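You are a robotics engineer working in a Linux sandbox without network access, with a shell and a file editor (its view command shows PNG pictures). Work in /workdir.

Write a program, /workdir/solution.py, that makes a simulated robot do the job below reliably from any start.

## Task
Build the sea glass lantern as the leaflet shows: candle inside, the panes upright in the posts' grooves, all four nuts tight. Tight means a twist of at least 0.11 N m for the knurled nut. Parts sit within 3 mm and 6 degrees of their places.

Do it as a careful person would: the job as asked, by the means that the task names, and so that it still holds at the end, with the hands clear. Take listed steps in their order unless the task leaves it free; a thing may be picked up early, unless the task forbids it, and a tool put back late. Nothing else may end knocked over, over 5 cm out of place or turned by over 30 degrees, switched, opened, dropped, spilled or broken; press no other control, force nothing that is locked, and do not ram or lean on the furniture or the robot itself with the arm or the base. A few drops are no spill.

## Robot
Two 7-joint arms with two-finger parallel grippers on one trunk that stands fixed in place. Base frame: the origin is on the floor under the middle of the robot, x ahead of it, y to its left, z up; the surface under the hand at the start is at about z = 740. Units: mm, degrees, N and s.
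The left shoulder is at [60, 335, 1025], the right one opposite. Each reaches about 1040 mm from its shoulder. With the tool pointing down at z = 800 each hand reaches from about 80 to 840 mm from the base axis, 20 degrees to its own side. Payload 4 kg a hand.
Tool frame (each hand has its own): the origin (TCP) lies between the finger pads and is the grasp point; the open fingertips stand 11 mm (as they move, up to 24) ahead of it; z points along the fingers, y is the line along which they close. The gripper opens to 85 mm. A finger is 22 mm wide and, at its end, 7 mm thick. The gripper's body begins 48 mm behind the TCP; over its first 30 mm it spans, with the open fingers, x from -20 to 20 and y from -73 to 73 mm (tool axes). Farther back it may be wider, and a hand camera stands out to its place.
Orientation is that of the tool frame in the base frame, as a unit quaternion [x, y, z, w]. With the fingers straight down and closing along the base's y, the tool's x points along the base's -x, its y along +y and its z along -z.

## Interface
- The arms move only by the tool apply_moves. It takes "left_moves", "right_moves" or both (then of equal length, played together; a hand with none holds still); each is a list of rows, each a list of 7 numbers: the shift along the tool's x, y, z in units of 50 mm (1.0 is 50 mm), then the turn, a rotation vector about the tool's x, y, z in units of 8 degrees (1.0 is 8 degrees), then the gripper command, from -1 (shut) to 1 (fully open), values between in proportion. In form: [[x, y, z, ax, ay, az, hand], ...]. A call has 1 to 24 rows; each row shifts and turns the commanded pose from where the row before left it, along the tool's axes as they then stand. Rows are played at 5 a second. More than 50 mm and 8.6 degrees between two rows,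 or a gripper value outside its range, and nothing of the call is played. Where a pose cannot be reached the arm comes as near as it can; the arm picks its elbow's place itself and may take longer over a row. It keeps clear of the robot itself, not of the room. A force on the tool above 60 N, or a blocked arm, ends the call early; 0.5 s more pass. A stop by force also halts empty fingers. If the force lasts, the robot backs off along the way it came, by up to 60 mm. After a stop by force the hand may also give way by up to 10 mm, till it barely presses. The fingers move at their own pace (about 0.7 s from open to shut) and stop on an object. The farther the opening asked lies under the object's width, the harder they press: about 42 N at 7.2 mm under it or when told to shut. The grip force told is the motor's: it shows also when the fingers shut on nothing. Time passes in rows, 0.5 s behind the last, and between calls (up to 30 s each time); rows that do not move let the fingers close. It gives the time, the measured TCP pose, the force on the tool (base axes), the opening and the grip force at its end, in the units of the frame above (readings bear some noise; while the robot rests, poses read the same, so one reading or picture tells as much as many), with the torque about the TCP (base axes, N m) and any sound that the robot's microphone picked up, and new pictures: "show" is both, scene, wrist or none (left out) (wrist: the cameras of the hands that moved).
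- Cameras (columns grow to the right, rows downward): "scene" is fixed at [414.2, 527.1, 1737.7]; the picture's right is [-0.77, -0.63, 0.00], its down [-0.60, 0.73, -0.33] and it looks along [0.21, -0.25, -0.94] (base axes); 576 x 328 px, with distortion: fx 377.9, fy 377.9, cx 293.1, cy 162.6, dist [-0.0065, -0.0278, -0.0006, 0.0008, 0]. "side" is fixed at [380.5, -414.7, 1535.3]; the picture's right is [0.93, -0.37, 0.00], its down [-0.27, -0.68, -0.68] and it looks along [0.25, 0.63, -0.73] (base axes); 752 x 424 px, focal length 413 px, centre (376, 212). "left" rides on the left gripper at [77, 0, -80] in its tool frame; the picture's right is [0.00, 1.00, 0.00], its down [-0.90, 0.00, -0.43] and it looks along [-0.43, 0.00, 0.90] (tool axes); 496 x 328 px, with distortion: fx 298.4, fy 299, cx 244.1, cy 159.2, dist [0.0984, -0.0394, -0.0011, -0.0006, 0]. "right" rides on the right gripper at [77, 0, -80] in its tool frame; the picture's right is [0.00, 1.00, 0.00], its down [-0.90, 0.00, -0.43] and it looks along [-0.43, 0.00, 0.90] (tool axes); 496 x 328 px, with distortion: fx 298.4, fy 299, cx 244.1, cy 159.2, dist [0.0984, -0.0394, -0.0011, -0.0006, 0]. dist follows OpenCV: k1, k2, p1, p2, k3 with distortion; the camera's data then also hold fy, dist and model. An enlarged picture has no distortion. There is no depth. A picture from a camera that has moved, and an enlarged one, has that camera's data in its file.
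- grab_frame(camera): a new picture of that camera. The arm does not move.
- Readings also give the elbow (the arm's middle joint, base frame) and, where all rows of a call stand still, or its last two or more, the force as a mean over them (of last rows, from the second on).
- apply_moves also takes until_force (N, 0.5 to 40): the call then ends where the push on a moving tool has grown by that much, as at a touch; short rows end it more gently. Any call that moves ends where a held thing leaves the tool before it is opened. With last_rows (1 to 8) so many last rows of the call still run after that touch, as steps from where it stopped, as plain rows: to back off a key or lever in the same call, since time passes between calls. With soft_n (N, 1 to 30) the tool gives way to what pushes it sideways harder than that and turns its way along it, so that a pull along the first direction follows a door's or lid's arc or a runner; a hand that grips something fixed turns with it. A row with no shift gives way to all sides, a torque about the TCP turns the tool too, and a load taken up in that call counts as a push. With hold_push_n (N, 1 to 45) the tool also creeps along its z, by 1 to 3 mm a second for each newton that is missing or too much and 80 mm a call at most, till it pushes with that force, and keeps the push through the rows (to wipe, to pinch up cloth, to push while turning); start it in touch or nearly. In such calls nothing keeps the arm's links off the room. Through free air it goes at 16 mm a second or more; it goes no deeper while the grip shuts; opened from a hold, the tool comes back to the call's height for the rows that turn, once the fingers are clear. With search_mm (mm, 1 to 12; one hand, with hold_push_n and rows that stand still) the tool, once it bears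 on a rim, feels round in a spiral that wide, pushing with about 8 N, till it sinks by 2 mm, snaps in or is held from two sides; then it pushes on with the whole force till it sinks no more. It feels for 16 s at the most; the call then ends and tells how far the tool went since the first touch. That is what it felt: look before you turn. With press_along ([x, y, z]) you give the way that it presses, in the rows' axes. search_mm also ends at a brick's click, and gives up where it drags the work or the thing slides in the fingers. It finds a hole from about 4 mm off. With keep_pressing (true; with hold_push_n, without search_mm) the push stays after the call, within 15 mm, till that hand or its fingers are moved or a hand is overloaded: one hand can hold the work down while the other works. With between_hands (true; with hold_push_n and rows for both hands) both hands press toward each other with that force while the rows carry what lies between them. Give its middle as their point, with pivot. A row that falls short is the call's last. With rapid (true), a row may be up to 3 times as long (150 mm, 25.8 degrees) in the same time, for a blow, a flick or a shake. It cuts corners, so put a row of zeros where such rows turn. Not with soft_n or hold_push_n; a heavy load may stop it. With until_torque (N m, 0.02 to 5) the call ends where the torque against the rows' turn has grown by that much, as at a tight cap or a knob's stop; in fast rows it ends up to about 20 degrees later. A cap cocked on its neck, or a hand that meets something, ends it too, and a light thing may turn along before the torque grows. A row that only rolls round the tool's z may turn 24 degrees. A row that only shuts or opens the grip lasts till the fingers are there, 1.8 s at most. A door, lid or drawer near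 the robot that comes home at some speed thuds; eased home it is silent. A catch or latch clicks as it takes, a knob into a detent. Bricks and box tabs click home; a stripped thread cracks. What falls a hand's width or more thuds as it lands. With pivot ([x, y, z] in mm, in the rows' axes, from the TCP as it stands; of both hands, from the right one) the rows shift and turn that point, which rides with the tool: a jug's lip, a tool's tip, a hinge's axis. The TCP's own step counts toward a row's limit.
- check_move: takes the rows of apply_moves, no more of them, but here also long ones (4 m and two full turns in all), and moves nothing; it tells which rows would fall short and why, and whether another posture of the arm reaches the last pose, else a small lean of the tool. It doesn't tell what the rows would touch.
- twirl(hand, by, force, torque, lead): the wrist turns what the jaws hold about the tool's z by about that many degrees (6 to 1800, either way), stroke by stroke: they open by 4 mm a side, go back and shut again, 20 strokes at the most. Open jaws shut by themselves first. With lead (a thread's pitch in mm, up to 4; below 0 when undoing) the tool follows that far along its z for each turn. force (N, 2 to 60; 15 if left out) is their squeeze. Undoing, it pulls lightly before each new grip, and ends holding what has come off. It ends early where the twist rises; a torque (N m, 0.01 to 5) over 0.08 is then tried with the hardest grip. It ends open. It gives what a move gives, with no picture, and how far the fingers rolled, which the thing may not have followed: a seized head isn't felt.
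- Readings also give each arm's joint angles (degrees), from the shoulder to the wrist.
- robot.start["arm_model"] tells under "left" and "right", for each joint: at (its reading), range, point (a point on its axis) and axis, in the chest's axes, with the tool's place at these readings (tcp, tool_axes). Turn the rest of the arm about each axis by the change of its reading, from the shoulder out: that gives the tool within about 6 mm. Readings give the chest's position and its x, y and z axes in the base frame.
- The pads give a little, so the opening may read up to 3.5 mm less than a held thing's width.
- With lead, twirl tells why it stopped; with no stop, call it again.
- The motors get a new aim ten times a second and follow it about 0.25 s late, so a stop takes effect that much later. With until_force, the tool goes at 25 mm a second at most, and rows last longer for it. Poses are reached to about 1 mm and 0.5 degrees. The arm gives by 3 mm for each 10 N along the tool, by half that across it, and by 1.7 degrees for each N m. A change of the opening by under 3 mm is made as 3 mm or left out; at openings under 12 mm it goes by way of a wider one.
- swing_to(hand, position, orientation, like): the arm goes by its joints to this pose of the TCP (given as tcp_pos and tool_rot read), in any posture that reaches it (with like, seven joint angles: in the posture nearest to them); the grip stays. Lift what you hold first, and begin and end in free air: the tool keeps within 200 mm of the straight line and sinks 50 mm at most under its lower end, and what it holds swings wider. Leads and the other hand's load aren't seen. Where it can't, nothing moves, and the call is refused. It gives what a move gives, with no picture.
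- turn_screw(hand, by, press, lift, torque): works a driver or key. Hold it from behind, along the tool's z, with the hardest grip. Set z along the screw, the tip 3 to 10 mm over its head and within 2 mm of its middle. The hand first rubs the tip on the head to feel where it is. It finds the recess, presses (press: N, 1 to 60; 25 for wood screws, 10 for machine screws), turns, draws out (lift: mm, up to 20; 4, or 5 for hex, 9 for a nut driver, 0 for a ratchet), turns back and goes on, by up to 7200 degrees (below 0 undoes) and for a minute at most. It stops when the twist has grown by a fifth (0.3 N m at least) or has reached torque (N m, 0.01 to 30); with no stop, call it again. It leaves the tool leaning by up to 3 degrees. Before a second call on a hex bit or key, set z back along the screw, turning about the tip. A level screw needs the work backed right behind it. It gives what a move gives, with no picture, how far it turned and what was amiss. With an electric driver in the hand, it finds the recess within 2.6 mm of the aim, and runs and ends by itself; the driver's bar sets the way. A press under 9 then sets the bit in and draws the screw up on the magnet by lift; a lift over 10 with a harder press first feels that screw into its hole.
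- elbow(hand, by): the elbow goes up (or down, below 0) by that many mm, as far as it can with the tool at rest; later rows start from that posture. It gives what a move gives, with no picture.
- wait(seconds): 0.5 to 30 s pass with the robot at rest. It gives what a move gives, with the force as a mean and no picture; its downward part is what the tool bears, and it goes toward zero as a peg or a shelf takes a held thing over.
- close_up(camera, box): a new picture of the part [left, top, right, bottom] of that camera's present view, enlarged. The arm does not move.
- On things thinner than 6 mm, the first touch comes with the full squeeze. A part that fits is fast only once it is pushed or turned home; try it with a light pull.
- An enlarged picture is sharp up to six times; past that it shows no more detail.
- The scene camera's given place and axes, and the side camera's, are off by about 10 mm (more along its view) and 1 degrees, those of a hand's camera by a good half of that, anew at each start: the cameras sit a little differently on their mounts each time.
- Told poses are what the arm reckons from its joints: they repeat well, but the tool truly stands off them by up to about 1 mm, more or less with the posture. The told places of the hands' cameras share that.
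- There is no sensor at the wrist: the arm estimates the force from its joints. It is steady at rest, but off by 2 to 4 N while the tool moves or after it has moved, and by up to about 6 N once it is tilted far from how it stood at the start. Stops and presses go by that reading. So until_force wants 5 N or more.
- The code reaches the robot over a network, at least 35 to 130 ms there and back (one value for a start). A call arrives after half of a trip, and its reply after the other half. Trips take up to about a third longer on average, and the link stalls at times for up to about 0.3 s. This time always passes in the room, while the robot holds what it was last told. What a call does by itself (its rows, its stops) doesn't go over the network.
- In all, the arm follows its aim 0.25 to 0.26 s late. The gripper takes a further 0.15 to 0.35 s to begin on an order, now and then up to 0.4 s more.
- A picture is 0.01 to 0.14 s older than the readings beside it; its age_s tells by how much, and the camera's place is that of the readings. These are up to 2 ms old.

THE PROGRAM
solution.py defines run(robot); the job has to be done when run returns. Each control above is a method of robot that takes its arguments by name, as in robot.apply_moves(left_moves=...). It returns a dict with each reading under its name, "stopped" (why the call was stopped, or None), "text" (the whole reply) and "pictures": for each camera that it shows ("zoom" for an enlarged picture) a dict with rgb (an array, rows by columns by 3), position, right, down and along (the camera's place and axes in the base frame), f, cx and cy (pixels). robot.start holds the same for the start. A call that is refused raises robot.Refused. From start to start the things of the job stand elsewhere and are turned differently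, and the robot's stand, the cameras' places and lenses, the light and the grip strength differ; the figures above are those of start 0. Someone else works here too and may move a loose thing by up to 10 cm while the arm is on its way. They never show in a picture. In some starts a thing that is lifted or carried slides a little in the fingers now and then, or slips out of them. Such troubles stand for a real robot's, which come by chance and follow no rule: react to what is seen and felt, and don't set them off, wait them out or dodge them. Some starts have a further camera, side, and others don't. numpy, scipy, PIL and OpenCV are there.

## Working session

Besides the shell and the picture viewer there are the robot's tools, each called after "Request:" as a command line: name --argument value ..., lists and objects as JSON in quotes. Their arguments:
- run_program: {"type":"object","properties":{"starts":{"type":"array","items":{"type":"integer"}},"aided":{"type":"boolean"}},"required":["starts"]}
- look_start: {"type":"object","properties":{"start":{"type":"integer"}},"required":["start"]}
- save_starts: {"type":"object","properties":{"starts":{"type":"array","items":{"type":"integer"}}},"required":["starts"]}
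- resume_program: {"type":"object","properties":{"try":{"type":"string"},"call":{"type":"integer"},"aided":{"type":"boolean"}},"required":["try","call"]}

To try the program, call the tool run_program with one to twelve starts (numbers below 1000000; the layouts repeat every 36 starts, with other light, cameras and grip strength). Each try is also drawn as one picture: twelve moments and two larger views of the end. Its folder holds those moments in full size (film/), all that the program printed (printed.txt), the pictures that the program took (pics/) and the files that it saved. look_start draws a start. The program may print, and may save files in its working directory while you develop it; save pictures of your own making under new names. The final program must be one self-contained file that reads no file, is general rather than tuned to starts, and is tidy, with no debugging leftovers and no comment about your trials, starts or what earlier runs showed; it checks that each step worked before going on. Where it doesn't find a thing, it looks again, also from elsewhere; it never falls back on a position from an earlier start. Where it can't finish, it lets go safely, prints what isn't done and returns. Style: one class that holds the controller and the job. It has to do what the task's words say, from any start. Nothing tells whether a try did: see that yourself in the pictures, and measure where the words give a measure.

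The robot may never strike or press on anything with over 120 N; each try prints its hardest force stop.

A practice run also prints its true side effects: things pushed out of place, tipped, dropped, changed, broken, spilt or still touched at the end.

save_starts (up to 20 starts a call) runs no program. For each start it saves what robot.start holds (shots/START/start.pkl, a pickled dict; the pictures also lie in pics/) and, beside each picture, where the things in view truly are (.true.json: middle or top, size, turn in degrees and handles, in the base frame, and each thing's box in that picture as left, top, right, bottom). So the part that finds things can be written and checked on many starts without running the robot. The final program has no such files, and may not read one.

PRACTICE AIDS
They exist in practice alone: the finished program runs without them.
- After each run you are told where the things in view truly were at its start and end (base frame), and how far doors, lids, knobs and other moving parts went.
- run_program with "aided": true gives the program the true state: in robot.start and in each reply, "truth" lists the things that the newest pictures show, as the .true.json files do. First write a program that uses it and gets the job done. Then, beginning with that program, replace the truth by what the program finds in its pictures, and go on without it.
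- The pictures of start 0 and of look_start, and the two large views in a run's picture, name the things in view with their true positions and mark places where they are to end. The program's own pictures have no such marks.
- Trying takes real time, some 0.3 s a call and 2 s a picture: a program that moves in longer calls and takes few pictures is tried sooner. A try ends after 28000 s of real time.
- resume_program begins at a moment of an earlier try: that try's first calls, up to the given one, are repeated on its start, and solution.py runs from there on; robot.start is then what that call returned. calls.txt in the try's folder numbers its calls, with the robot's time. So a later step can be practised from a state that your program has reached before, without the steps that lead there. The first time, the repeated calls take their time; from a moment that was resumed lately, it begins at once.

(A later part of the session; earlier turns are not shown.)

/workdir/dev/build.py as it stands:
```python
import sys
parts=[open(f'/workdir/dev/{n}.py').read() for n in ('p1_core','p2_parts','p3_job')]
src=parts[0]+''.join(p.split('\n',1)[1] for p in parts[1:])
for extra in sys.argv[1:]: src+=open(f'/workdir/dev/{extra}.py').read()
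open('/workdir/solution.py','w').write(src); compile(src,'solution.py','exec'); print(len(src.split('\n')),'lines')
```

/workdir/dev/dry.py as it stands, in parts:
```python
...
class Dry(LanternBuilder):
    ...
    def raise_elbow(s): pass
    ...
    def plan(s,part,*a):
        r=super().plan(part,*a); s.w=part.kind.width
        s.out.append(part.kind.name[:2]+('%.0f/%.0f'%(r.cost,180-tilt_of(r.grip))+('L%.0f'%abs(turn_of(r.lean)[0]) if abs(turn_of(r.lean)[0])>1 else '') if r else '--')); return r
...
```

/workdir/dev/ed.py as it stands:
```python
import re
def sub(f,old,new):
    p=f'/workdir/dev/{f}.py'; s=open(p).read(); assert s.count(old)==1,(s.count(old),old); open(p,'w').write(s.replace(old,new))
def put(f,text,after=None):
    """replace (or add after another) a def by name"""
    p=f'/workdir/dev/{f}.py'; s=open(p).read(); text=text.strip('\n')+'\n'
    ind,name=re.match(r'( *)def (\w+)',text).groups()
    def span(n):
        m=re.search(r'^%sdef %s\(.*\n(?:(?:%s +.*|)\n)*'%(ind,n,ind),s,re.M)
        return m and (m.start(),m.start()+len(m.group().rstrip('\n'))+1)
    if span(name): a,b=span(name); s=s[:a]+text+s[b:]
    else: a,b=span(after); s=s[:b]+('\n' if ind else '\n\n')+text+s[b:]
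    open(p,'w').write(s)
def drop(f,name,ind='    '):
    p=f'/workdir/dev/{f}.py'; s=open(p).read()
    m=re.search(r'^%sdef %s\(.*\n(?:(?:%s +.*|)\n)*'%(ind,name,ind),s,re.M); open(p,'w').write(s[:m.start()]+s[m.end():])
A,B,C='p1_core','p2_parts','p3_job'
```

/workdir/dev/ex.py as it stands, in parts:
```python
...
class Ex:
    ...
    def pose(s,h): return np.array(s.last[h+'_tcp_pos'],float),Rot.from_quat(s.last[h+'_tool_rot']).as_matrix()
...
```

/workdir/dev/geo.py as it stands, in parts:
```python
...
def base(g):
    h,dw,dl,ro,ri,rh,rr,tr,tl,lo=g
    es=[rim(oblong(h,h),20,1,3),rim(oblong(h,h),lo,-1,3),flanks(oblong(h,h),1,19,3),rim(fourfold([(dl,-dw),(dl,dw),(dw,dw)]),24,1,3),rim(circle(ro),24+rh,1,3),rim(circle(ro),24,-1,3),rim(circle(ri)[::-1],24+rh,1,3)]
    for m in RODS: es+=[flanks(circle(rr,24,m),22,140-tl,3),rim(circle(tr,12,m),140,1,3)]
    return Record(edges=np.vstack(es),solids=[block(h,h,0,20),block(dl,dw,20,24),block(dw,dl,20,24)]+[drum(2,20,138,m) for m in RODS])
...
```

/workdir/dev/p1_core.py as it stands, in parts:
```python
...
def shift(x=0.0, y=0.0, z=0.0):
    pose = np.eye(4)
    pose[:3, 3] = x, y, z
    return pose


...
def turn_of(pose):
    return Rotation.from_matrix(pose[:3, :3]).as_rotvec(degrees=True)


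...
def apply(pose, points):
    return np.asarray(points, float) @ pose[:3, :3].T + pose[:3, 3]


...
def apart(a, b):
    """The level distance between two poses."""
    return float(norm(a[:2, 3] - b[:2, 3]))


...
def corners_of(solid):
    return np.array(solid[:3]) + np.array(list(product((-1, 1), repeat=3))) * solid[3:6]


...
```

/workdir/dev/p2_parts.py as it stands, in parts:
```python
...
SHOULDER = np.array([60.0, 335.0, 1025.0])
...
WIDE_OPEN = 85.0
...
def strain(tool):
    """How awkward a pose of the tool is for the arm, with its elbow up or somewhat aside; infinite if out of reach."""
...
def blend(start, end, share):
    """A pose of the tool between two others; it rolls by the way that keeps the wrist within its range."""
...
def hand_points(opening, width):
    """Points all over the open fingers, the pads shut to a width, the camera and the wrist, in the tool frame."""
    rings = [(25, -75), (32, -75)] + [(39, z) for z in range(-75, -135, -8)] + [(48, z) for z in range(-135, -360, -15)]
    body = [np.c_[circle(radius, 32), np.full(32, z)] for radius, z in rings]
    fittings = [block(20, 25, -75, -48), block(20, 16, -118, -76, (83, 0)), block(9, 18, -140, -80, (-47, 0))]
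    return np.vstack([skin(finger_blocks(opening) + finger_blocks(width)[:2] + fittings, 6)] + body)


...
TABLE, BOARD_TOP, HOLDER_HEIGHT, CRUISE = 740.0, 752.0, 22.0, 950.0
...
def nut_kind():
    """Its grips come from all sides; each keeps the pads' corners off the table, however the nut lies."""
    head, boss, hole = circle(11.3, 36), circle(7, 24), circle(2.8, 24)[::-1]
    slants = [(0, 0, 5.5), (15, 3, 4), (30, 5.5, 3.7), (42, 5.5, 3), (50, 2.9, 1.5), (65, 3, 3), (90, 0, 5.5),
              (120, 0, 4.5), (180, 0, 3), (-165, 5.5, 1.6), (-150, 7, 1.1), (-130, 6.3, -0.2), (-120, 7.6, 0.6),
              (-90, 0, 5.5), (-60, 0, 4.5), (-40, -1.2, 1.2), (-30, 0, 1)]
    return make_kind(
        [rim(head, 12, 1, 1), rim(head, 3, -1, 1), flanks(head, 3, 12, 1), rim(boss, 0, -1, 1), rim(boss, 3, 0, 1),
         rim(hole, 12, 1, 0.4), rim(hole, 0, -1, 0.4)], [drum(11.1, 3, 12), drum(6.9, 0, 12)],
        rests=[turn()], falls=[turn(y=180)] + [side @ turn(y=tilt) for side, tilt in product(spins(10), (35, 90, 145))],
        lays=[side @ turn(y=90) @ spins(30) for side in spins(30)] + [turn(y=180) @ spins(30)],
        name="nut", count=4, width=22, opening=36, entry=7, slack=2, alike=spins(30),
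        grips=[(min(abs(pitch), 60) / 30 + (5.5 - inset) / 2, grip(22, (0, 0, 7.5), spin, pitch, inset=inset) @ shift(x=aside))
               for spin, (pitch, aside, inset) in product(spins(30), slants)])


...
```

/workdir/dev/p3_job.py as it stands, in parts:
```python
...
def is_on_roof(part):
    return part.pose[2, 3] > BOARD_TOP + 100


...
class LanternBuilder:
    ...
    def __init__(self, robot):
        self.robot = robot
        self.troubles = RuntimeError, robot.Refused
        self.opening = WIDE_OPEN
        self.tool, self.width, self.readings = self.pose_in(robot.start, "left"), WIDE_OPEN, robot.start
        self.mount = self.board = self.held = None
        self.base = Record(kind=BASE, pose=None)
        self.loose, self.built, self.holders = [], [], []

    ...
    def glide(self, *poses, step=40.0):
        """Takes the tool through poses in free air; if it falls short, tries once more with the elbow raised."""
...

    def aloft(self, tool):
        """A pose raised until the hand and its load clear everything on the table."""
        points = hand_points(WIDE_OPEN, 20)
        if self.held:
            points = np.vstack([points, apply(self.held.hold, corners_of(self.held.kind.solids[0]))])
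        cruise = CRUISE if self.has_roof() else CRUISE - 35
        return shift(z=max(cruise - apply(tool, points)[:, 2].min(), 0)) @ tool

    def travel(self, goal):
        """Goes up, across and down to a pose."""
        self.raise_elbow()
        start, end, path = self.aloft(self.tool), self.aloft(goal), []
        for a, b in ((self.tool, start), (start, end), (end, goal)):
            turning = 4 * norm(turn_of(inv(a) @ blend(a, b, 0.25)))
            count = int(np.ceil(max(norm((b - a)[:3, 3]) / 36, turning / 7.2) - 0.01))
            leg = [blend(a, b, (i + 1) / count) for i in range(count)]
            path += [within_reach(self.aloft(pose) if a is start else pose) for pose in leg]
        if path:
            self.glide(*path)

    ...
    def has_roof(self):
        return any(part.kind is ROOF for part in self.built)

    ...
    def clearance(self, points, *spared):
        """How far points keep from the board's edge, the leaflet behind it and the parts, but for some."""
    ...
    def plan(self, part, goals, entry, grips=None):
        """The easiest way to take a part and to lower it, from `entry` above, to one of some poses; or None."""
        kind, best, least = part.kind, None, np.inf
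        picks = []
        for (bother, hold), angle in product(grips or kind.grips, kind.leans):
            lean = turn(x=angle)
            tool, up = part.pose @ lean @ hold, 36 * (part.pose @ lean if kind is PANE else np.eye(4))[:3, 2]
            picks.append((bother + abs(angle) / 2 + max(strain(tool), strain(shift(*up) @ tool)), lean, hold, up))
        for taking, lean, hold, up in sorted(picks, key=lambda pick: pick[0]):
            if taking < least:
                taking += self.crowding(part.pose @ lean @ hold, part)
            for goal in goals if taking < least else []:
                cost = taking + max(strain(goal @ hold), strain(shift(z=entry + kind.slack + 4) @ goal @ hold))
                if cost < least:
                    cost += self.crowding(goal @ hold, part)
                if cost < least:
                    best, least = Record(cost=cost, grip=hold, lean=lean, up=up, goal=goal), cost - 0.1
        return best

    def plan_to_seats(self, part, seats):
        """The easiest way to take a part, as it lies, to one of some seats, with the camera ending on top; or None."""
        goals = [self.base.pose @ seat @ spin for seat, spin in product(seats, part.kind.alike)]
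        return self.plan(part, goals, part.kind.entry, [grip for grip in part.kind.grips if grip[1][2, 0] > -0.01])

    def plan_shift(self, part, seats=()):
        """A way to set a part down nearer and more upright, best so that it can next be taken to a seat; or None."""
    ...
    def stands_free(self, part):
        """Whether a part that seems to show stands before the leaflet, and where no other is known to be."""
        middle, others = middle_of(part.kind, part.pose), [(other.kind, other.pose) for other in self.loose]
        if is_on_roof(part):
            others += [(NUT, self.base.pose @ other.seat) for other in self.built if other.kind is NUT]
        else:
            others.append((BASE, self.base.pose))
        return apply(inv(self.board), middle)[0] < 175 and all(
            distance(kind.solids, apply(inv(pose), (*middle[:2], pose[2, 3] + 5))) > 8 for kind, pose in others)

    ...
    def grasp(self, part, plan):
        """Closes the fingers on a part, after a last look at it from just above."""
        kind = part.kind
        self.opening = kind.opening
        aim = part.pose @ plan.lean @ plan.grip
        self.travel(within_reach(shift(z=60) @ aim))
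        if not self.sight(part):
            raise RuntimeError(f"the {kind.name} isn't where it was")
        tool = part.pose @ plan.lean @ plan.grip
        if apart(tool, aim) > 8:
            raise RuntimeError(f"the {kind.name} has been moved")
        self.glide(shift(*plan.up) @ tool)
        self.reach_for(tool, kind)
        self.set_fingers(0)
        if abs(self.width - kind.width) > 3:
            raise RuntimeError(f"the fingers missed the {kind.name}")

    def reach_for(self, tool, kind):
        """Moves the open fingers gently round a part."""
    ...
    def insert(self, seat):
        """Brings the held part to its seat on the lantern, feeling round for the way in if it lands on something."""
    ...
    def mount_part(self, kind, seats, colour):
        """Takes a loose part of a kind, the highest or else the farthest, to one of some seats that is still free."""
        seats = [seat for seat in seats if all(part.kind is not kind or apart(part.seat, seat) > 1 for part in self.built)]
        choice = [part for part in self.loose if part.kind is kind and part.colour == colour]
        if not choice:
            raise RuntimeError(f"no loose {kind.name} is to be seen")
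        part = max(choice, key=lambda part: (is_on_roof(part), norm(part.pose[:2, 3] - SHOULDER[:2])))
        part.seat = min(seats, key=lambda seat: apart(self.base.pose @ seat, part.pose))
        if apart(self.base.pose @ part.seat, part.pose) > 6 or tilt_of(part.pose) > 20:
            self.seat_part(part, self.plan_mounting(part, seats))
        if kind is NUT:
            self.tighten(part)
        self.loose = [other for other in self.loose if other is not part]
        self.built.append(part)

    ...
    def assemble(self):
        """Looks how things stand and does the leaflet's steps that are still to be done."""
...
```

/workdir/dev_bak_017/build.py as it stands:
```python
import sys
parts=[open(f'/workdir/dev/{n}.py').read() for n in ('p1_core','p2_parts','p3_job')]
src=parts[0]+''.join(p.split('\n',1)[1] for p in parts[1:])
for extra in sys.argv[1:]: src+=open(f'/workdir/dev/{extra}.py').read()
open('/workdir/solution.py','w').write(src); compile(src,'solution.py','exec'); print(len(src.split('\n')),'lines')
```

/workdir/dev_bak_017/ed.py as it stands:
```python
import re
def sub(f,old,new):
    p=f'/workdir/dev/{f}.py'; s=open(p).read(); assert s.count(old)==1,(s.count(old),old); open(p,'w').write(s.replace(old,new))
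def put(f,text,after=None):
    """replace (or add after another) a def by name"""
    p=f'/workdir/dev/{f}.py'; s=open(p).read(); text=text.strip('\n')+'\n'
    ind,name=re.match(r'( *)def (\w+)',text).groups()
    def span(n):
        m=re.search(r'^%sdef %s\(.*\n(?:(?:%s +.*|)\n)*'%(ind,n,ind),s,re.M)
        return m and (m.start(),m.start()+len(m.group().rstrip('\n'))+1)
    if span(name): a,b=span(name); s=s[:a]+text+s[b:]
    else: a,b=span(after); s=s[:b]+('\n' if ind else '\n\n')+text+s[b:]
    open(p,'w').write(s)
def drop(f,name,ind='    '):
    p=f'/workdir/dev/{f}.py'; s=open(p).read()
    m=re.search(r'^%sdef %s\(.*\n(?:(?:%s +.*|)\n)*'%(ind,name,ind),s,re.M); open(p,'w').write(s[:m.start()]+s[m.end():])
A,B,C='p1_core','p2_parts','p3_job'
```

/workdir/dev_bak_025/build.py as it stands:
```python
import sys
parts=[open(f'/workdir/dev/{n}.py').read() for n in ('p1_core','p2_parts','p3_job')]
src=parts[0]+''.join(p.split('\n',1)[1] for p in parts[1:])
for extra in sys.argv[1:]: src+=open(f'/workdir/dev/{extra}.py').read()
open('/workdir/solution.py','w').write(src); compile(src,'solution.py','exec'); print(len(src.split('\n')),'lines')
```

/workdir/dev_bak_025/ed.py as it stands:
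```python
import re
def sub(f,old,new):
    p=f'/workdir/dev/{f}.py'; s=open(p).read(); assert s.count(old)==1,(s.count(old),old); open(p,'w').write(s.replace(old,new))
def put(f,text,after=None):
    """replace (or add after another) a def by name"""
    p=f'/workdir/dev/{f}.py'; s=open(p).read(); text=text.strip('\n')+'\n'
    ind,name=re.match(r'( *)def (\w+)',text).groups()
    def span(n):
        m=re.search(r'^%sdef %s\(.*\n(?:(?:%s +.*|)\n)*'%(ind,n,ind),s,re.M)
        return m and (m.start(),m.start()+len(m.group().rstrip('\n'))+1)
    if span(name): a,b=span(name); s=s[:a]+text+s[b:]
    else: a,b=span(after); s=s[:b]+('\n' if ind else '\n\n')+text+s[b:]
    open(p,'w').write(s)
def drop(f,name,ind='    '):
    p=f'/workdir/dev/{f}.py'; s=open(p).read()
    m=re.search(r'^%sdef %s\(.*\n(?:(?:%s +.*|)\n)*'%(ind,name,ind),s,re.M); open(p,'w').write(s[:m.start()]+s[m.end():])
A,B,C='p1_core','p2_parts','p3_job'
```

```bash
cd /workdir/dev; python3 - <<'EOF'
from ed import *
put(C,'''    def aloft(self, tool):
        """A pose raised until the hand and its load clear everything. Beside the roofed lantern, nuts are kept low."""
        points, cruise = hand_points(WIDE_OPEN, 20), CRUISE if self.has_roof() else CRUISE - 35
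        if self.held:
            points = np.vstack([points, apply(self.held.hold, corners_of(self.held.kind.solids[0]))])
        points = apply(tool, points)
        if self.held and self.has_roof():
            away = norm(points[:, :2] - self.base.pose[:2, 3], axis=1)
            cruise = np.interp(away, (130, 200), (cruise, BOARD_TOP + HOLDER_HEIGHT + 15))
        return shift(z=max((cruise - points[:, 2]).max(), 0)) @ tool
''')
put(C,'''    def travel(self, goal):
        """Goes up, across no higher than need be, and on to a pose."""
        self.raise_elbow()
        start, end = self.aloft(self.tool), self.aloft(goal)
        level = min(start[2, 3], end[2, 3]) if self.held else np.inf
        across = [self.aloft(shift(z=min(level - pose[2, 3], 0)) @ pose) for pose in stages(start, end)]
        path = stages(self.tool, start) + across + stages(across[-1] if across else start, goal)
        if path:
            self.glide(*map(within_reach, path))
''')
put(B,'''def stages(start, end):
    """Poses of the tool on the way from one to another, a row apart."""
    turning = 4 * norm(turn_of(inv(start) @ blend(start, end, 0.25)))
    count = int(np.ceil(max(norm((end - start)[:3, 3]) / 36, turning / 7.2) - 0.01))
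    return [blend(start, end, (i + 1) / count) for i in range(count)]
''','blend')
sub(B,'(-40, -1.2, 1.2), (-30, 0, 1)]','(-40, -1.2, 1.2), (-30, 0, 1), (-15, -3, 4)]')
sub(C,"self.loose, self.built, self.holders = [], [], []","self.loose, self.built, self.holders, self.misses = [], [], [], []")
sub(C,'''            picks.append((bother + abs(angle) / 2 + max(strain(tool), strain(shift(*up) @ tool)), lean, hold, up))
''','''            bother += 4 * sum(apart(tool, miss) < 15 and abs(tool[:, 1] @ miss[:, 1]) > 0.8 for miss in self.misses)
            picks.append((bother + abs(angle) / 2 + max(strain(tool), strain(shift(*up) @ tool)), lean, hold, up))
''')
sub(C,'''        aim = part.pose @ plan.lean @ plan.grip
''','''        aim = part.pose @ plan.lean @ plan.grip
        self.misses.append(aim)
''')
sub(C,'''            raise RuntimeError(f"the fingers missed the {kind.name}")
''','''            raise RuntimeError(f"the fingers missed the {kind.name}")
        self.misses.pop()
''')
sub(C,'''after a last look at it from just above."""''','''after a last look at it from just above. A grip that fails is remembered."""''')
sub(C,'''        part = max(choice, key=lambda part: (is_on_roof(part), norm(part.pose[:2, 3] - SHOULDER[:2])))
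''','''        choice.sort(key=lambda part: (is_on_roof(part), norm(part.pose[:2, 3] - SHOULDER[:2])), reverse=True)
        part = next((part for part in choice if self.plan_to_seats(part, seats) or self.plan_shift(part)), choice[0])
''')
sub(C,"(*middle[:2], pose[2, 3] + 5))) > 8 for","(*middle[:2], pose[2, 3] + 5))) > 5 for")
EOF
sed -i 's/        r=super().plan(part,\*a); s.w=part.kind.width/        r=super().plan(part,*a); s.w=part.kind.width\n        if not r or sys._getframe(2).f_code.co_name=="<genexpr>": return r/' dry.py
cd ..; (timeout 500 python3 dev/dry.py $(seq 0 17) > tmp/d22.txt 2>&1 &  timeout 500 python3 dev/dry.py $(seq 18 35) > tmp/d24.txt 2>&1; wait); cat tmp/d22.txt tmp/d24.txt | grep -c . ; grep -h "FAIL\|Error\|^22\|^24\|^9 " tmp/d22.txt tmp/d24.txt | cut -c1-300
```

```text
36
9 d96>602 nu0/0 ba1/0 ca2/15 po1/15 po1/15 po2/15 po1/15 pa6/20L4 pa1/10 pa2/10 pa0/10 ro4/28 nu2/0 nu1/0 nu2/0 nu2/0 400s 11s
22 d0>539 ca1/0 po1/15 po1/15 po1/15 po1/15 pa2/10 pa0/10 pa1/10 pa0/10 ro2/17 nu9/130 nu9/130 nu9/130 nu9/130 nu10/65 nu10/65 nu3/0 nu1/0 nu14/120 nu14/120 nu10/50 nu10/50 430s 13s
24 d0>557 ca1/0 po1/15 po1/15 po1/15 po1/15 pa2/10 pa1/10 pa0/10 pa1/10 ro2/17 nu1/0 nu1/0 nu1/0 nu15/120 nu15/120 nu10/65 nu10/65 393s 13s
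```

```bash
cd /workdir/dev; cat > /tmp/t4.py <<'EOF'
import sys; sys.path.insert(0,'/workdir/dev')
from dry import *
class D2(Dry):
    def follow(s,poses,step,**k):
        if s.held and s.has_roof() and len(poses)>8:
            c=[s.clearance(apply(p,hand_points(36,22))) for p in poses]
            print('  z',' '.join('%.0f'%((p@s.held.hold)[2,3]-740) for p in poses),'| clear %.0f'%min(c),'strain %.1f'%max(strain(p) for p in poses))
        return super().follow(poses,step,**k)
for n in (22,19):
    print(n); D2(n).assemble()
EOF
python3 /tmp/t4.py; cd ..; python3 dev/build.py hooks
```

```text
22
  z 61 62 63 64 66 68 69 69 68 68 68 67 67 66 66 65 64 35 35 | clear 22 strain 4.0
  z 84 108 112 113 110 113 119 124 130 144 161 178 193 207 208 210 211 211 | clear 73 strain 5.3
  z 47 47 47 47 47 47 74 151 195 208 208 208 208 | clear 40 strain 0.0
  z 47 100 155 195 208 208 208 208 208 208 208 208 208 | clear 30 strain 0.0
  z 81 115 148 181 215 219 223 224 218 213 199 184 176 167 157 148 145 143 139 135 134 130 123 119 113 106 99 90 81 71 64 64 63 63 62 62 62 61 61 60 42 23 23 | clear 33 strain 6.8
  z 77 107 136 181 195 208 223 224 224 224 223 223 222 220 217 214 213 209 191 210 210 | clear 48 strain 3.5
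19
  z 47 47 47 47 47 47 47 101 156 195 208 208 208 208 208 | clear 25 strain 0.0
  z 76 103 155 195 208 208 208 208 208 | clear 40 strain 0.0
  z 80 112 144 176 209 209 208 209 209 209 | clear 10 strain 3.6
  z 72 108 165 208 208 208 208 208 208 208 208 | clear 30 strain 0.3
1468 lines
```

Request:
run_program --starts '[200,201,202,203,204,205,206,207,208,209,210,211]'

```text
start 200: the program ran to its end; ended at 1332 s after 680 calls; force stops 0; side effects: none; picture: runs/032_start200/film.png
truly, at the start (base frame, mm): lantern base middle [656.0, 262.0, 822.0], turned -147.0 degrees; flameless candle middle [598.0, 428.0, 781.0], turned 172.0 degrees; grooved post middle [541.0, 459.0, 802.0], turned -90.0 degrees; grooved post middle [611.0, 459.0, 802.0], turned -90.0 degrees; grooved post middle [681.0, 459.0, 802.0], turned -90.0 degrees; grooved post middle [751.0, 459.0, 802.0], turned -90.0 degrees; blue glass pane middle [681.0, 594.0, 799.0], turned -90.0 degrees; green glass pane middle [611.0, 594.0, 799.0], turned -90.0 degrees; green glass pane middle [751.0, 594.0, 799.0], turned -90.0 degrees; blue glass pane middle [541.0, 594.0, 799.0], turned -90.0 degrees; lantern roof middle [716.0, 39.0, 793.0], turned -90.0 degrees; knurled nut middle [498.0, 280.0, 758.0], turned 174.0 degrees; knurled nut middle [502.0, 227.0, 758.0], turned -61.0 degrees; knurled nut middle [483.0, 128.0, 758.0], turned 163.0 degrees; knurled nut middle [520.0, 46.0, 758.0], turned -77.0 degrees; lantern work board middle [646.0, 294.0, 757.0], turned -90.0 degrees
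truly, at the end (base frame, mm): lantern base middle [657.0, 262.0, 822.0], turned -147.0 degrees; flameless candle middle [659.0, 261.0, 805.0], turned 25.0 degrees; grooved post middle [586.0, 277.0, 822.0], turned -148.0 degrees; grooved post middle [674.0, 334.0, 822.0], turned -56.0 degrees; grooved post middle [730.0, 246.0, 822.0], turned -59.0 degrees; grooved post middle [642.0, 188.0, 822.0], turned -147.0 degrees; blue glass pane middle [630.0, 306.0, 823.0], turned -147.0 degrees; green glass pane middle [702.0, 291.0, 823.0], turned 123.0 degrees; green glass pane middle [614.0, 232.0, 823.0], turned 123.0 degrees; blue glass pane middle [685.0, 217.0, 823.0], turned -147.0 degrees; lantern roof middle [659.0, 261.0, 901.0], turned 33.0 degrees; knurled nut middle [586.0, 277.0, 886.0], turned 125.0 degrees; knurled nut middle [673.0, 333.0, 886.0], turned -123.0 degrees; knurled nut middle [730.0, 245.0, 886.0], turned 165.0 degrees; knurled nut middle [642.0, 189.0, 886.0], turned -160.0 degrees; lantern work board middle [646.0, 294.0, 757.0], turned -90.0 degrees
Setback: the nut has left the fingers.
Setback: the nut isn't where it was.
The lantern is built and its nuts are tight.
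clock 1331.9 real 1604 pics 193

start 201: the program ran to its end; ended at 1178 s after 604 calls; force stops 0; side effects: none; picture: runs/032_start201/film.png
truly, at the start (base frame, mm): lantern base middle [645.0, 244.0, 822.0], turned -90.0 degrees; flameless candle middle [749.0, 287.0, 781.0], turned -160.0 degrees; grooved post middle [541.0, 409.0, 802.0], turned -90.0 degrees; grooved post middle [611.0, 409.0, 802.0], turned -90.0 degrees; grooved post middle [681.0, 409.0, 802.0], turned -90.0 degrees; grooved post middle [751.0, 409.0, 802.0], turned -90.0 degrees; blue glass pane middle [681.0, 544.0, 799.0], turned -90.0 degrees; green glass pane middle [611.0, 544.0, 799.0], turned -90.0 degrees; green glass pane middle [751.0, 544.0, 799.0], turned -90.0 degrees; blue glass pane middle [541.0, 544.0, 799.0], turned -90.0 degrees; lantern roof middle [716.0, -11.0, 793.0], turned -90.0 degrees; knurled nut middle [502.0, 302.0, 758.0], turned -140.0 degrees; knurled nut middle [481.0, 195.0, 758.0], turned -62.0 degrees; knurled nut middle [432.0, -24.0, 746.0], turned 27.0 degrees; knurled nut middle [353.0, -35.0, 746.0], turned -3.0 degrees; lantern work board middle [646.0, 244.0, 757.0], turned -90.0 degrees
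truly, at the end (base frame, mm): lantern base middle [644.0, 245.0, 822.0], turned -90.0 degrees; flameless candle middle [646.0, 245.0, 805.0], turned 155.0 degrees; grooved post middle [593.0, 193.0, 822.0], turned -90.0 degrees; grooved post middle [593.0, 298.0, 822.0], turned -89.0 degrees; grooved post middle [697.0, 298.0, 822.0], turned -89.0 degrees; grooved post middle [697.0, 194.0, 822.0], turned -90.0 degrees; blue glass pane middle [593.0, 246.0, 823.0], turned 90.0 degrees; green glass pane middle [645.0, 298.0, 823.0], turned -179.0 degrees; green glass pane middle [645.0, 193.0, 823.0], turned -179.0 degrees; blue glass pane middle [697.0, 247.0, 823.0], turned 90.0 degrees; lantern roof middle [645.0, 246.0, 901.0], turned -89.0 degrees; knurled nut middle [697.0, 194.0, 886.0], turned 119.0 degrees; knurled nut middle [593.0, 193.0, 886.0], turned -80.0 degrees; knurled nut middle [697.0, 298.0, 886.0], turned 2.0 degrees; knurled nut middle [593.0, 297.0, 886.0], turned -37.0 degrees; lantern work board middle [646.0, 245.0, 757.0], turned -90.0 degrees
Setback: the nut isn't where it was.
The lantern is built and its nuts are tight.
clock 1177.9 real 1485 pics 174

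start 202: the program ran to its end; ended at 1167 s after 608 calls; force stops 0; side effects: none; picture: runs/032_start202/film.png
truly, at the start (base frame, mm): lantern base middle [592.0, 249.0, 822.0], turned -170.0 degrees; flameless candle middle [645.0, 118.0, 781.0], turned 102.0 degrees; grooved post middle [541.0, 409.0, 802.0], turned -90.0 degrees; grooved post middle [611.0, 409.0, 802.0], turned -90.0 degrees; grooved post middle [681.0, 409.0, 802.0], turned -90.0 degrees; grooved post middle [751.0, 409.0, 802.0], turned -90.0 degrees; blue glass pane middle [681.0, 544.0, 799.0], turned -90.0 degrees; green glass pane middle [611.0, 544.0, 799.0], turned -90.0 degrees; green glass pane middle [751.0, 544.0, 799.0], turned -90.0 degrees; blue glass pane middle [541.0, 544.0, 799.0], turned -90.0 degrees; lantern roof middle [716.0, -11.0, 793.0], turned -90.0 degrees; knurled nut middle [447.0, 220.0, 746.0], turned -10.0 degrees; knurled nut middle [591.0, -155.0, 746.0], turned 15.0 degrees; knurled nut middle [496.0, -147.0, 746.0], turned 6.0 degrees; knurled nut middle [400.0, 78.0, 746.0], turned 38.0 degrees
truly, at the end (base frame, mm): lantern base middle [591.0, 249.0, 822.0], turned -170.0 degrees; flameless candle middle [592.0, 249.0, 805.0], turned 51.0 degrees; grooved post middle [531.0, 292.0, 822.0], turned -79.0 degrees; grooved post middle [634.0, 309.0, 822.0], turned -81.0 degrees; grooved post middle [651.0, 205.0, 822.0], turned -78.0 degrees; grooved post middle [548.0, 188.0, 822.0], turned -83.0 degrees; blue glass pane middle [582.0, 301.0, 823.0], turned -170.0 degrees; green glass pane middle [643.0, 258.0, 823.0], turned 99.0 degrees; green glass pane middle [540.0, 241.0, 823.0], turned 100.0 degrees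; blue glass pane middle [600.0, 196.0, 823.0], turned -170.0 degrees; lantern roof middle [592.0, 248.0, 901.0], turned 10.0 degrees; knurled nut middle [634.0, 308.0, 886.0], turned -63.0 degrees; knurled nut middle [651.0, 206.0, 886.0], turned -91.0 degrees; knurled nut middle [531.0, 291.0, 886.0], turned 36.0 degrees; knurled nut middle [549.0, 188.0, 886.0], turned -32.0 degrees; lantern work board middle [646.0, 244.0, 757.0], turned -90.0 degrees
The lantern is built and its nuts are tight.
clock 1167.3 real 1422 pics 165

start 203: the program ran to its end; ended at 1699 s after 817 calls; force stops 0; side effects: none; picture: runs/032_start203/film.png
truly, at the start (base frame, mm): lantern base middle [645.0, 194.0, 822.0], turned -90.0 degrees; flameless candle middle [646.0, 84.0, 781.0], turned -50.0 degrees; grooved post middle [541.0, 359.0, 802.0], turned -90.0 degrees; grooved post middle [611.0, 359.0, 802.0], turned -90.0 degrees; grooved post middle [681.0, 359.0, 802.0], turned -90.0 degrees; grooved post middle [751.0, 359.0, 802.0], turned -90.0 degrees; blue glass pane middle [681.0, 494.0, 799.0], turned -90.0 degrees; green glass pane middle [611.0, 494.0, 799.0], turned -90.0 degrees; green glass pane middle [751.0, 494.0, 799.0], turned -90.0 degrees; blue glass pane middle [541.0, 494.0, 799.0], turned -90.0 degrees; lantern roof middle [716.0, -61.0, 793.0], turned -90.0 degrees; knurled nut middle [505.0, 199.0, 758.0], turned -13.0 degrees; knurled nut middle [479.0, 103.0, 758.0], turned -63.0 degrees; knurled nut middle [529.0, 90.0, 758.0], turned -41.0 degrees; knurled nut middle [399.0, 57.0, 746.0], turned 161.0 degrees; lantern work board middle [646.0, 194.0, 757.0], turned -90.0 degrees
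truly, at the end (base frame, mm): lantern base middle [643.0, 193.0, 822.0], turned -90.0 degrees; flameless candle middle [645.0, 193.0, 805.0], turned -48.0 degrees; grooved post middle [591.0, 141.0, 822.0], turned -91.0 degrees; grooved post middle [592.0, 245.0, 822.0], turned -90.0 degrees; grooved post middle [697.0, 244.0, 822.0], turned -93.0 degrees; grooved post middle [695.0, 140.0, 822.0], turned -90.0 degrees; blue glass pane middle [592.0, 192.0, 823.0], turned 90.0 degrees; green glass pane middle [645.0, 245.0, 823.0], turned 180.0 degrees; green glass pane middle [643.0, 140.0, 823.0], turned 179.0 degrees; blue glass pane middle [696.0, 191.0, 823.0], turned 89.0 degrees; lantern roof middle [644.0, 193.0, 901.0], turned -91.0 degrees; knurled nut middle [592.0, 141.0, 886.0], turned -8.0 degrees; knurled nut middle [593.0, 245.0, 886.0], turned -144.0 degrees; knurled nut middle [697.0, 244.0, 886.0], turned -111.0 degrees; knurled nut middle [328.0, 68.0, 746.0], turned 159.0 degrees; lantern work board middle [646.0, 194.0, 757.0], turned -90.0 degrees
Setback: the post has left the fingers.
Setback: the nut isn't where it was.
Setback: there is no way to grip the nut.
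Setback: there is no way to grip the nut.
Setback: there is no way to grip the nut.
Setback: there is no way to grip the nut.
Setback: the nut isn't where it was.
Not done: nut
clock 1699.2 real 1916 pics 272

start 204: the program ran to its end; ended at 1157 s after 608 calls; force stops 0; side effects: none; picture: runs/032_start204/film.png
truly, at the start (base frame, mm): lantern base middle [608.0, 237.0, 822.0], turned 101.0 degrees; flameless candle middle [592.0, 17.0, 781.0], turned -69.0 degrees; grooved post middle [541.0, 409.0, 802.0], turned -90.0 degrees; grooved post middle [611.0, 409.0, 802.0], turned -90.0 degrees; grooved post middle [681.0, 409.0, 802.0], turned -90.0 degrees; grooved post middle [751.0, 409.0, 802.0], turned -90.0 degrees; blue glass pane middle [681.0, 544.0, 799.0], turned -90.0 degrees; green glass pane middle [611.0, 544.0, 799.0], turned -90.0 degrees; green glass pane middle [751.0, 544.0, 799.0], turned -90.0 degrees; blue glass pane middle [541.0, 544.0, 799.0], turned -90.0 degrees; lantern roof middle [716.0, -11.0, 793.0], turned -90.0 degrees; knurled nut middle [441.0, 60.0, 746.0], turned -150.0 degrees; knurled nut middle [479.0, 326.0, 758.0], turned -161.0 degrees; knurled nut middle [447.0, 260.0, 746.0], turned 123.0 degrees; knurled nut middle [532.0, 16.0, 758.0], turned -168.0 degrees; lantern work board middle [646.0, 244.0, 757.0], turned -90.0 degrees
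truly, at the end (base frame, mm): lantern base middle [609.0, 235.0, 822.0], turned 100.0 degrees; flameless candle middle [608.0, 235.0, 805.0], turned -45.0 degrees; grooved post middle [649.0, 295.0, 822.0], turned -80.0 degrees; grooved post middle [668.0, 193.0, 822.0], turned -79.0 degrees; grooved post middle [566.0, 174.0, 822.0], turned -80.0 degrees; grooved post middle [547.0, 277.0, 822.0], turned -78.0 degrees; blue glass pane middle [658.0, 244.0, 823.0], turned 100.0 degrees; green glass pane middle [616.0, 183.0, 823.0], turned -170.0 degrees; green glass pane middle [598.0, 286.0, 823.0], turned -170.0 degrees; blue glass pane middle [557.0, 224.0, 823.0], turned 100.0 degrees; lantern roof middle [607.0, 235.0, 901.0], turned -80.0 degrees; knurled nut middle [566.0, 174.0, 886.0], turned 169.0 degrees; knurled nut middle [668.0, 193.0, 886.0], turned 103.0 degrees; knurled nut middle [649.0, 296.0, 886.0], turned 163.0 degrees; knurled nut middle [547.0, 277.0, 886.0], turned 126.0 degrees; lantern work board middle [646.0, 244.0, 757.0], turned -90.0 degrees
The lantern is built and its nuts are tight.
clock 1157.4 real 1457 pics 162

start 205: the program ran to its end; ended at 1185 s after 602 calls; force stops 0; side effects: none; picture: runs/032_start205/film.png
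truly, at the start (base frame, mm): lantern base middle [671.0, 216.0, 822.0], turned 105.0 degrees; flameless candle middle [635.0, 85.0, 781.0], turned 4.0 degrees; grooved post middle [541.0, 359.0, 802.0], turned -90.0 degrees; grooved post middle [611.0, 359.0, 802.0], turned -90.0 degrees; grooved post middle [681.0, 359.0, 802.0], turned -90.0 degrees; grooved post middle [751.0, 359.0, 802.0], turned -90.0 degrees; blue glass pane middle [681.0, 494.0, 799.0], turned -90.0 degrees; green glass pane middle [611.0, 494.0, 799.0], turned -90.0 degrees; green glass pane middle [751.0, 494.0, 799.0], turned -90.0 degrees; blue glass pane middle [541.0, 494.0, 799.0], turned -90.0 degrees; lantern roof middle [716.0, -61.0, 793.0], turned -90.0 degrees; knurled nut middle [405.0, -82.0, 746.0], turned -88.0 degrees; knurled nut middle [412.0, 173.0, 746.0], turned -8.0 degrees; knurled nut middle [579.0, -115.0, 758.0], turned -98.0 degrees; knurled nut middle [541.0, 1.0, 758.0], turned -149.0 degrees; lantern work board middle [646.0, 194.0, 757.0], turned -90.0 degrees
truly, at the end (base frame, mm): lantern base middle [671.0, 216.0, 822.0], turned 106.0 degrees; flameless candle middle [670.0, 216.0, 805.0], turned 35.0 degrees; grooved post middle [706.0, 281.0, 822.0], turned -73.0 degrees; grooved post middle [733.0, 179.0, 822.0], turned -75.0 degrees; grooved post middle [633.0, 151.0, 822.0], turned -73.0 degrees; grooved post middle [605.0, 251.0, 822.0], turned -75.0 degrees; blue glass pane middle [619.0, 202.0, 823.0], turned 106.0 degrees; green glass pane middle [683.0, 166.0, 823.0], turned -165.0 degrees; green glass pane middle [655.0, 265.0, 823.0], turned -164.0 degrees; blue glass pane middle [720.0, 231.0, 823.0], turned 105.0 degrees; lantern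 roof middle [670.0, 216.0, 901.0], turned -74.0 degrees; knurled nut middle [706.0, 280.0, 886.0], turned -25.0 degrees; knurled nut middle [734.0, 180.0, 886.0], turned -73.0 degrees; knurled nut middle [605.0, 252.0, 886.0], turned -161.0 degrees; knurled nut middle [633.0, 152.0, 886.0], turned -179.0 degrees; lantern work board middle [646.0, 194.0, 757.0], turned -90.0 degrees
Setback: the nut isn't where it was.
The lantern is built and its nuts are tight.
clock 1184.5 real 1439 pics 177

start 206: the program ran to its end; ended at 1194 s after 588 calls; force stops 0; side effects: none; picture: runs/032_start206/film.png
truly, at the start (base frame, mm): lantern base middle [653.0, 169.0, 822.0], turned 102.0 degrees; flameless candle middle [641.0, 24.0, 781.0], turned 109.0 degrees; grooved post middle [591.0, 359.0, 802.0], turned -90.0 degrees; grooved post middle [661.0, 359.0, 802.0], turned -90.0 degrees; grooved post middle [731.0, 359.0, 802.0], turned -90.0 degrees; grooved post middle [801.0, 359.0, 802.0], turned -90.0 degrees; blue glass pane middle [731.0, 494.0, 799.0], turned -90.0 degrees; green glass pane middle [661.0, 494.0, 799.0], turned -90.0 degrees; green glass pane middle [801.0, 494.0, 799.0], turned -90.0 degrees; blue glass pane middle [591.0, 494.0, 799.0], turned -90.0 degrees; lantern roof middle [766.0, -61.0, 793.0], turned -90.0 degrees; knurled nut middle [446.0, 166.0, 746.0], turned -172.0 degrees; knurled nut middle [541.0, 325.0, 758.0], turned 98.0 degrees; knurled nut middle [536.0, -185.0, 749.0], turned 9.0 degrees; knurled nut middle [565.0, -79.0, 758.0], turned 39.0 degrees; folded blue t-shirt middle [62.0, 698.0, 771.0], turned 1.0 degrees
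truly, at the end (base frame, mm): lantern base middle [655.0, 169.0, 822.0], turned 102.0 degrees; flameless candle middle [655.0, 169.0, 805.0], turned 135.0 degrees; grooved post middle [694.0, 231.0, 822.0], turned -79.0 degrees; grooved post middle [716.0, 129.0, 822.0], turned -78.0 degrees; grooved post middle [613.0, 108.0, 822.0], turned -80.0 degrees; grooved post middle [592.0, 210.0, 822.0], turned -77.0 degrees; blue glass pane middle [603.0, 159.0, 823.0], turned 102.0 degrees; green glass pane middle [665.0, 118.0, 823.0], turned -168.0 degrees; green glass pane middle [644.0, 221.0, 823.0], turned -168.0 degrees; blue glass pane middle [704.0, 181.0, 823.0], turned 102.0 degrees; lantern roof middle [655.0, 169.0, 901.0], turned -78.0 degrees; knurled nut middle [715.0, 129.0, 886.0], turned 131.0 degrees; knurled nut middle [694.0, 231.0, 886.0], turned 34.0 degrees; knurled nut middle [614.0, 108.0, 886.0], turned 17.0 degrees; knurled nut middle [592.0, 210.0, 886.0], turned -23.0 degrees; lantern work board middle [696.0, 194.0, 757.0], turned -90.0 degrees
The lantern is built and its nuts are tight.
clock 1194.1 real 1461 pics 167

start 207: the program ran to its end; ended at 1242 s after 659 calls; force stops 0; side effects: none; picture: runs/032_start207/film.png
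truly, at the start (base frame, mm): lantern base middle [680.0, 252.0, 822.0], turned -78.0 degrees; flameless candle middle [609.0, 121.0, 781.0], turned -153.0 degrees; grooved post middle [541.0, 409.0, 802.0], turned -90.0 degrees; grooved post middle [611.0, 409.0, 802.0], turned -90.0 degrees; grooved post middle [681.0, 409.0, 802.0], turned -90.0 degrees; grooved post middle [751.0, 409.0, 802.0], turned -90.0 degrees; blue glass pane middle [681.0, 544.0, 799.0], turned -90.0 degrees; green glass pane middle [611.0, 544.0, 799.0], turned -90.0 degrees; green glass pane middle [751.0, 544.0, 799.0], turned -90.0 degrees; blue glass pane middle [541.0, 544.0, 799.0], turned -90.0 degrees; lantern roof middle [716.0, -11.0, 793.0], turned -90.0 degrees; knurled nut middle [540.0, -10.0, 758.0], turned 92.0 degrees; knurled nut middle [538.0, 255.0, 758.0], turned 97.0 degrees; knurled nut middle [537.0, 298.0, 758.0], turned -116.0 degrees; knurled nut middle [514.0, -97.0, 758.0], turned 100.0 degrees; lantern work board middle [646.0, 244.0, 757.0], turned -90.0 degrees
truly, at the end (base frame, mm): lantern base middle [661.0, 268.0, 822.0], turned -81.0 degrees; flameless candle middle [663.0, 267.0, 805.0], turned 157.0 degrees; grooved post middle [619.0, 208.0, 822.0], turned -78.0 degrees; grooved post middle [602.0, 311.0, 822.0], turned -81.0 degrees; grooved post middle [705.0, 328.0, 822.0], turned -80.0 degrees; grooved post middle [723.0, 225.0, 822.0], turned -81.0 degrees; blue glass pane middle [610.0, 259.0, 823.0], turned 99.0 degrees; green glass pane middle [652.0, 319.0, 823.0], turned -171.0 degrees; green glass pane middle [671.0, 216.0, 823.0], turned -171.0 degrees; blue glass pane middle [714.0, 276.0, 823.0], turned 99.0 degrees;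 lantern roof middle [663.0, 268.0, 901.0], turned -81.0 degrees; knurled nut middle [602.0, 311.0, 886.0], turned 20.0 degrees; knurled nut middle [722.0, 225.0, 886.0], turned -36.0 degrees; knurled nut middle [619.0, 208.0, 886.0], turned -153.0 degrees; knurled nut middle [705.0, 327.0, 886.0], turned 60.0 degrees; lantern work board middle [646.0, 244.0, 757.0], turned -90.0 degrees
The lantern is built and its nuts are tight.
clock 1242.2 real 1559 pics 177

start 208: the program ran to its end; ended at 398 s after 201 calls; force stops 0; side effects: none; picture: runs/032_start208/film.png
truly, at the start (base frame, mm): lantern base middle [679.0, 187.0, 822.0], turned -75.0 degrees; flameless candle middle [750.0, 369.0, 781.0], turned 52.0 degrees; grooved post middle [541.0, 409.0, 802.0], turned -90.0 degrees; grooved post middle [611.0, 409.0, 802.0], turned -90.0 degrees; grooved post middle [681.0, 409.0, 802.0], turned -90.0 degrees; grooved post middle [751.0, 409.0, 802.0], turned -90.0 degrees; blue glass pane middle [681.0, 544.0, 799.0], turned -90.0 degrees; green glass pane middle [611.0, 544.0, 799.0], turned -90.0 degrees; green glass pane middle [751.0, 544.0, 799.0], turned -90.0 degrees; blue glass pane middle [541.0, 544.0, 799.0], turned -90.0 degrees; lantern roof middle [716.0, -11.0, 793.0], turned -90.0 degrees; knurled nut middle [395.0, 65.0, 746.0], turned -87.0 degrees; knurled nut middle [524.0, 287.0, 758.0], turned -89.0 degrees; knurled nut middle [550.0, 116.0, 758.0], turned 120.0 degrees; knurled nut middle [533.0, 44.0, 758.0], turned 80.0 degrees; lantern work board middle [646.0, 244.0, 757.0], turned -90.0 degrees
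truly, at the end (base frame, mm): lantern base middle [651.0, 203.0, 822.0], turned -74.0 degrees; flameless candle middle [750.0, 369.0, 781.0], turned 52.0 degrees; grooved post middle [541.0, 409.0, 802.0], turned -90.0 degrees; grooved post middle [611.0, 409.0, 802.0], turned -90.0 degrees; grooved post middle [681.0, 409.0, 802.0], turned -90.0 degrees; grooved post middle [751.0, 409.0, 802.0], turned -90.0 degrees; blue glass pane middle [681.0, 544.0, 799.0], turned -90.0 degrees; green glass pane middle [611.0, 544.0, 799.0], turned -90.0 degrees; green glass pane middle [751.0, 544.0, 799.0], turned -90.0 degrees; blue glass pane middle [541.0, 544.0, 799.0], turned -90.0 degrees; lantern roof middle [716.0, -11.0, 793.0], turned -90.0 degrees; knurled nut middle [395.0, 65.0, 746.0], turned -87.0 degrees; knurled nut middle [524.0, 287.0, 758.0], turned -89.0 degrees; knurled nut middle [550.0, 116.0, 758.0], turned 120.0 degrees; knurled nut middle [533.0, 44.0, 758.0], turned 80.0 degrees; lantern work board middle [646.0, 244.0, 757.0], turned -90.0 degrees
Setback: the candle isn't where it was.
Setback: the candle isn't where it was.
Setback: the candle isn't where it was.
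Setback: the candle isn't where it was.
Setback: the candle isn't where it was.
Setback: the candle isn't where it was.
Not done: candle, post, post, post, post, pane, pane, pane, pane, roof, nut, nut, nut, nut
clock 397.9 real 529 pics 109

start 209: the program ran to its end; ended at 1102 s after 562 calls; force stops 0; side effects: none; picture: runs/032_start209/film.png
truly, at the start (base frame, mm): lantern base middle [632.0, 291.0, 822.0], turned -96.0 degrees; flameless candle middle [599.0, -36.0, 781.0], turned 88.0 degrees; grooved post middle [541.0, 409.0, 802.0], turned -90.0 degrees; grooved post middle [611.0, 409.0, 802.0], turned -90.0 degrees; grooved post middle [681.0, 409.0, 802.0], turned -90.0 degrees; grooved post middle [751.0, 409.0, 802.0], turned -90.0 degrees; blue glass pane middle [681.0, 544.0, 799.0], turned -90.0 degrees; green glass pane middle [611.0, 544.0, 799.0], turned -90.0 degrees; green glass pane middle [751.0, 544.0, 799.0], turned -90.0 degrees; blue glass pane middle [541.0, 544.0, 799.0], turned -90.0 degrees; lantern roof middle [716.0, -11.0, 793.0], turned -90.0 degrees; knurled nut middle [491.0, 166.0, 758.0], turned -57.0 degrees; knurled nut middle [480.0, 283.0, 758.0], turned -177.0 degrees; knurled nut middle [574.0, 59.0, 758.0], turned 57.0 degrees; knurled nut middle [599.0, -169.0, 746.0], turned 51.0 degrees
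truly, at the end (base frame, mm): lantern base middle [632.0, 292.0, 822.0], turned -97.0 degrees; flameless candle middle [633.0, 291.0, 805.0], turned 97.0 degrees; grooved post middle [575.0, 246.0, 822.0], turned -95.0 degrees; grooved post middle [587.0, 349.0, 822.0], turned 173.0 degrees; grooved post middle [691.0, 337.0, 822.0], turned 174.0 degrees; grooved post middle [678.0, 233.0, 822.0], turned -98.0 degrees; blue glass pane middle [685.0, 284.0, 823.0], turned -97.0 degrees; green glass pane middle [638.0, 343.0, 823.0], turned 174.0 degrees; green glass pane middle [627.0, 240.0, 823.0], turned 173.0 degrees; blue glass pane middle [581.0, 297.0, 823.0], turned -97.0 degrees; lantern roof middle [633.0, 291.0, 901.0], turned 83.0 degrees; knurled nut middle [588.0, 349.0, 886.0], turned -114.0 degrees; knurled nut middle [575.0, 246.0, 886.0], turned 165.0 degrees; knurled nut middle [691.0, 337.0, 886.0], turned -4.0 degrees; knurled nut middle [678.0, 234.0, 886.0], turned -4.0 degrees; lantern work board middle [646.0, 244.0, 757.0], turned -90.0 degrees
The lantern is built and its nuts are tight.
clock 1101.7 real 1459 pics 159

start 210: the program ran to its end; ended at 947 s after 571 calls; force stops 0; side effects: none; picture: runs/032_start210/film.png
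truly, at the start (base frame, mm): lantern base middle [606.0, 297.0, 822.0], turned 87.0 degrees; flameless candle middle [749.0, 226.0, 781.0], turned -96.0 degrees; grooved post middle [541.0, 409.0, 802.0], turned -90.0 degrees; grooved post middle [611.0, 409.0, 802.0], turned -90.0 degrees; grooved post middle [681.0, 409.0, 802.0], turned -90.0 degrees; grooved post middle [751.0, 409.0, 802.0], turned -90.0 degrees; blue glass pane middle [681.0, 544.0, 799.0], turned -90.0 degrees; green glass pane middle [611.0, 544.0, 799.0], turned -90.0 degrees; green glass pane middle [751.0, 544.0, 799.0], turned -90.0 degrees; blue glass pane middle [541.0, 544.0, 799.0], turned -90.0 degrees; lantern roof middle [716.0, -11.0, 793.0], turned -90.0 degrees; knurled nut middle [488.0, -119.0, 758.0], turned -40.0 degrees; knurled nut middle [563.0, -115.0, 758.0], turned 4.0 degrees; knurled nut middle [375.0, 187.0, 746.0], turned 14.0 degrees; knurled nut middle [479.0, -54.0, 758.0], turned -161.0 degrees; lantern work board middle [646.0, 244.0, 757.0], turned -90.0 degrees
truly, at the end (base frame, mm): lantern base middle [605.0, 297.0, 822.0], turned 88.0 degrees; flameless candle middle [605.0, 297.0, 805.0], turned -81.0 degrees; grooved post middle [658.0, 348.0, 822.0], turned 178.0 degrees; grooved post middle [655.0, 243.0, 822.0], turned -92.0 degrees; grooved post middle [550.0, 246.0, 822.0], turned -180.0 degrees; grooved post middle [553.0, 351.0, 822.0], turned -93.0 degrees; blue glass pane middle [657.0, 297.0, 823.0], turned 88.0 degrees; green glass pane middle [603.0, 244.0, 823.0], turned 178.0 degrees; green glass pane middle [606.0, 350.0, 823.0], turned 178.0 degrees; blue glass pane middle [551.0, 300.0, 823.0], turned 88.0 degrees; lantern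 roof middle [717.0, -13.0, 793.0], turned -90.0 degrees; knurled nut middle [488.0, -119.0, 758.0], turned -40.0 degrees; knurled nut middle [563.0, -115.0, 758.0], turned 4.0 degrees; knurled nut middle [375.0, 187.0, 746.0], turned 14.0 degrees; knurled nut middle [479.0, -54.0, 758.0], turned -161.0 degrees; lantern work board middle [646.0, 244.0, 757.0], turned -90.0 degrees
Setback: the lantern isn't where it was.
Setback: the lantern isn't where it was.
Setback: the lantern isn't where it was.
Setback: the lantern isn't where it was.
Setback: the lantern isn't where it was.
Setback: the lantern isn't where it was.
Not done: roof, nut, nut, nut, nut
clock 946.8 real 1099 pics 239

start 211: the program ran to its end; ended at 1452 s after 705 calls; force stops 0; side effects: none; picture: runs/032_start211/film.png
truly, at the start (base frame, mm): lantern base middle [659.0, 320.0, 822.0], turned -9.0 degrees; flameless candle middle [715.0, 195.0, 781.0], turned 165.0 degrees; grooved post middle [541.0, 459.0, 802.0], turned -90.0 degrees; grooved post middle [611.0, 459.0, 802.0], turned -90.0 degrees; grooved post middle [681.0, 459.0, 802.0], turned -90.0 degrees; grooved post middle [751.0, 459.0, 802.0], turned -90.0 degrees; blue glass pane middle [681.0, 594.0, 799.0], turned -90.0 degrees; green glass pane middle [611.0, 594.0, 799.0], turned -90.0 degrees; green glass pane middle [751.0, 594.0, 799.0], turned -90.0 degrees; blue glass pane middle [541.0, 594.0, 799.0], turned -90.0 degrees; lantern roof middle [716.0, 39.0, 793.0], turned -90.0 degrees; knurled nut middle [497.0, 423.0, 758.0], turned -138.0 degrees; knurled nut middle [496.0, 194.0, 758.0], turned -21.0 degrees; knurled nut middle [480.0, -14.0, 758.0], turned 66.0 degrees;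 knurled nut middle [396.0, -89.0, 746.0], turned -165.0 degrees; lantern work board middle [646.0, 294.0, 757.0], turned -90.0 degrees
truly, at the end (base frame, mm): lantern base middle [660.0, 321.0, 822.0], turned -11.0 degrees; flameless candle middle [660.0, 321.0, 805.0], turned -178.0 degrees; grooved post middle [702.0, 260.0, 822.0], turned -101.0 degrees; grooved post middle [599.0, 280.0, 822.0], turned -104.0 degrees; grooved post middle [619.0, 383.0, 822.0], turned -100.0 degrees; grooved post middle [722.0, 362.0, 822.0], turned -102.0 degrees; blue glass pane middle [649.0, 270.0, 823.0], turned 169.0 degrees; green glass pane middle [712.0, 310.0, 823.0], turned -101.0 degrees; green glass pane middle [610.0, 332.0, 823.0], turned -101.0 degrees; blue glass pane middle [671.0, 373.0, 823.0], turned 169.0 degrees; lantern roof middle [660.0, 321.0, 901.0], turned -11.0 degrees; knurled nut middle [721.0, 363.0, 886.0], turned 161.0 degrees; knurled nut middle [701.0, 261.0, 886.0], turned -79.0 degrees; knurled nut middle [619.0, 383.0, 886.0], turned 3.0 degrees; knurled nut middle [599.0, 280.0, 886.0], turned -148.0 degrees; lantern work board middle [646.0, 294.0, 757.0], turned -90.0 degrees
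The lantern is built and its nuts are tight.
clock 1451.9 real 1809 pics 165
```

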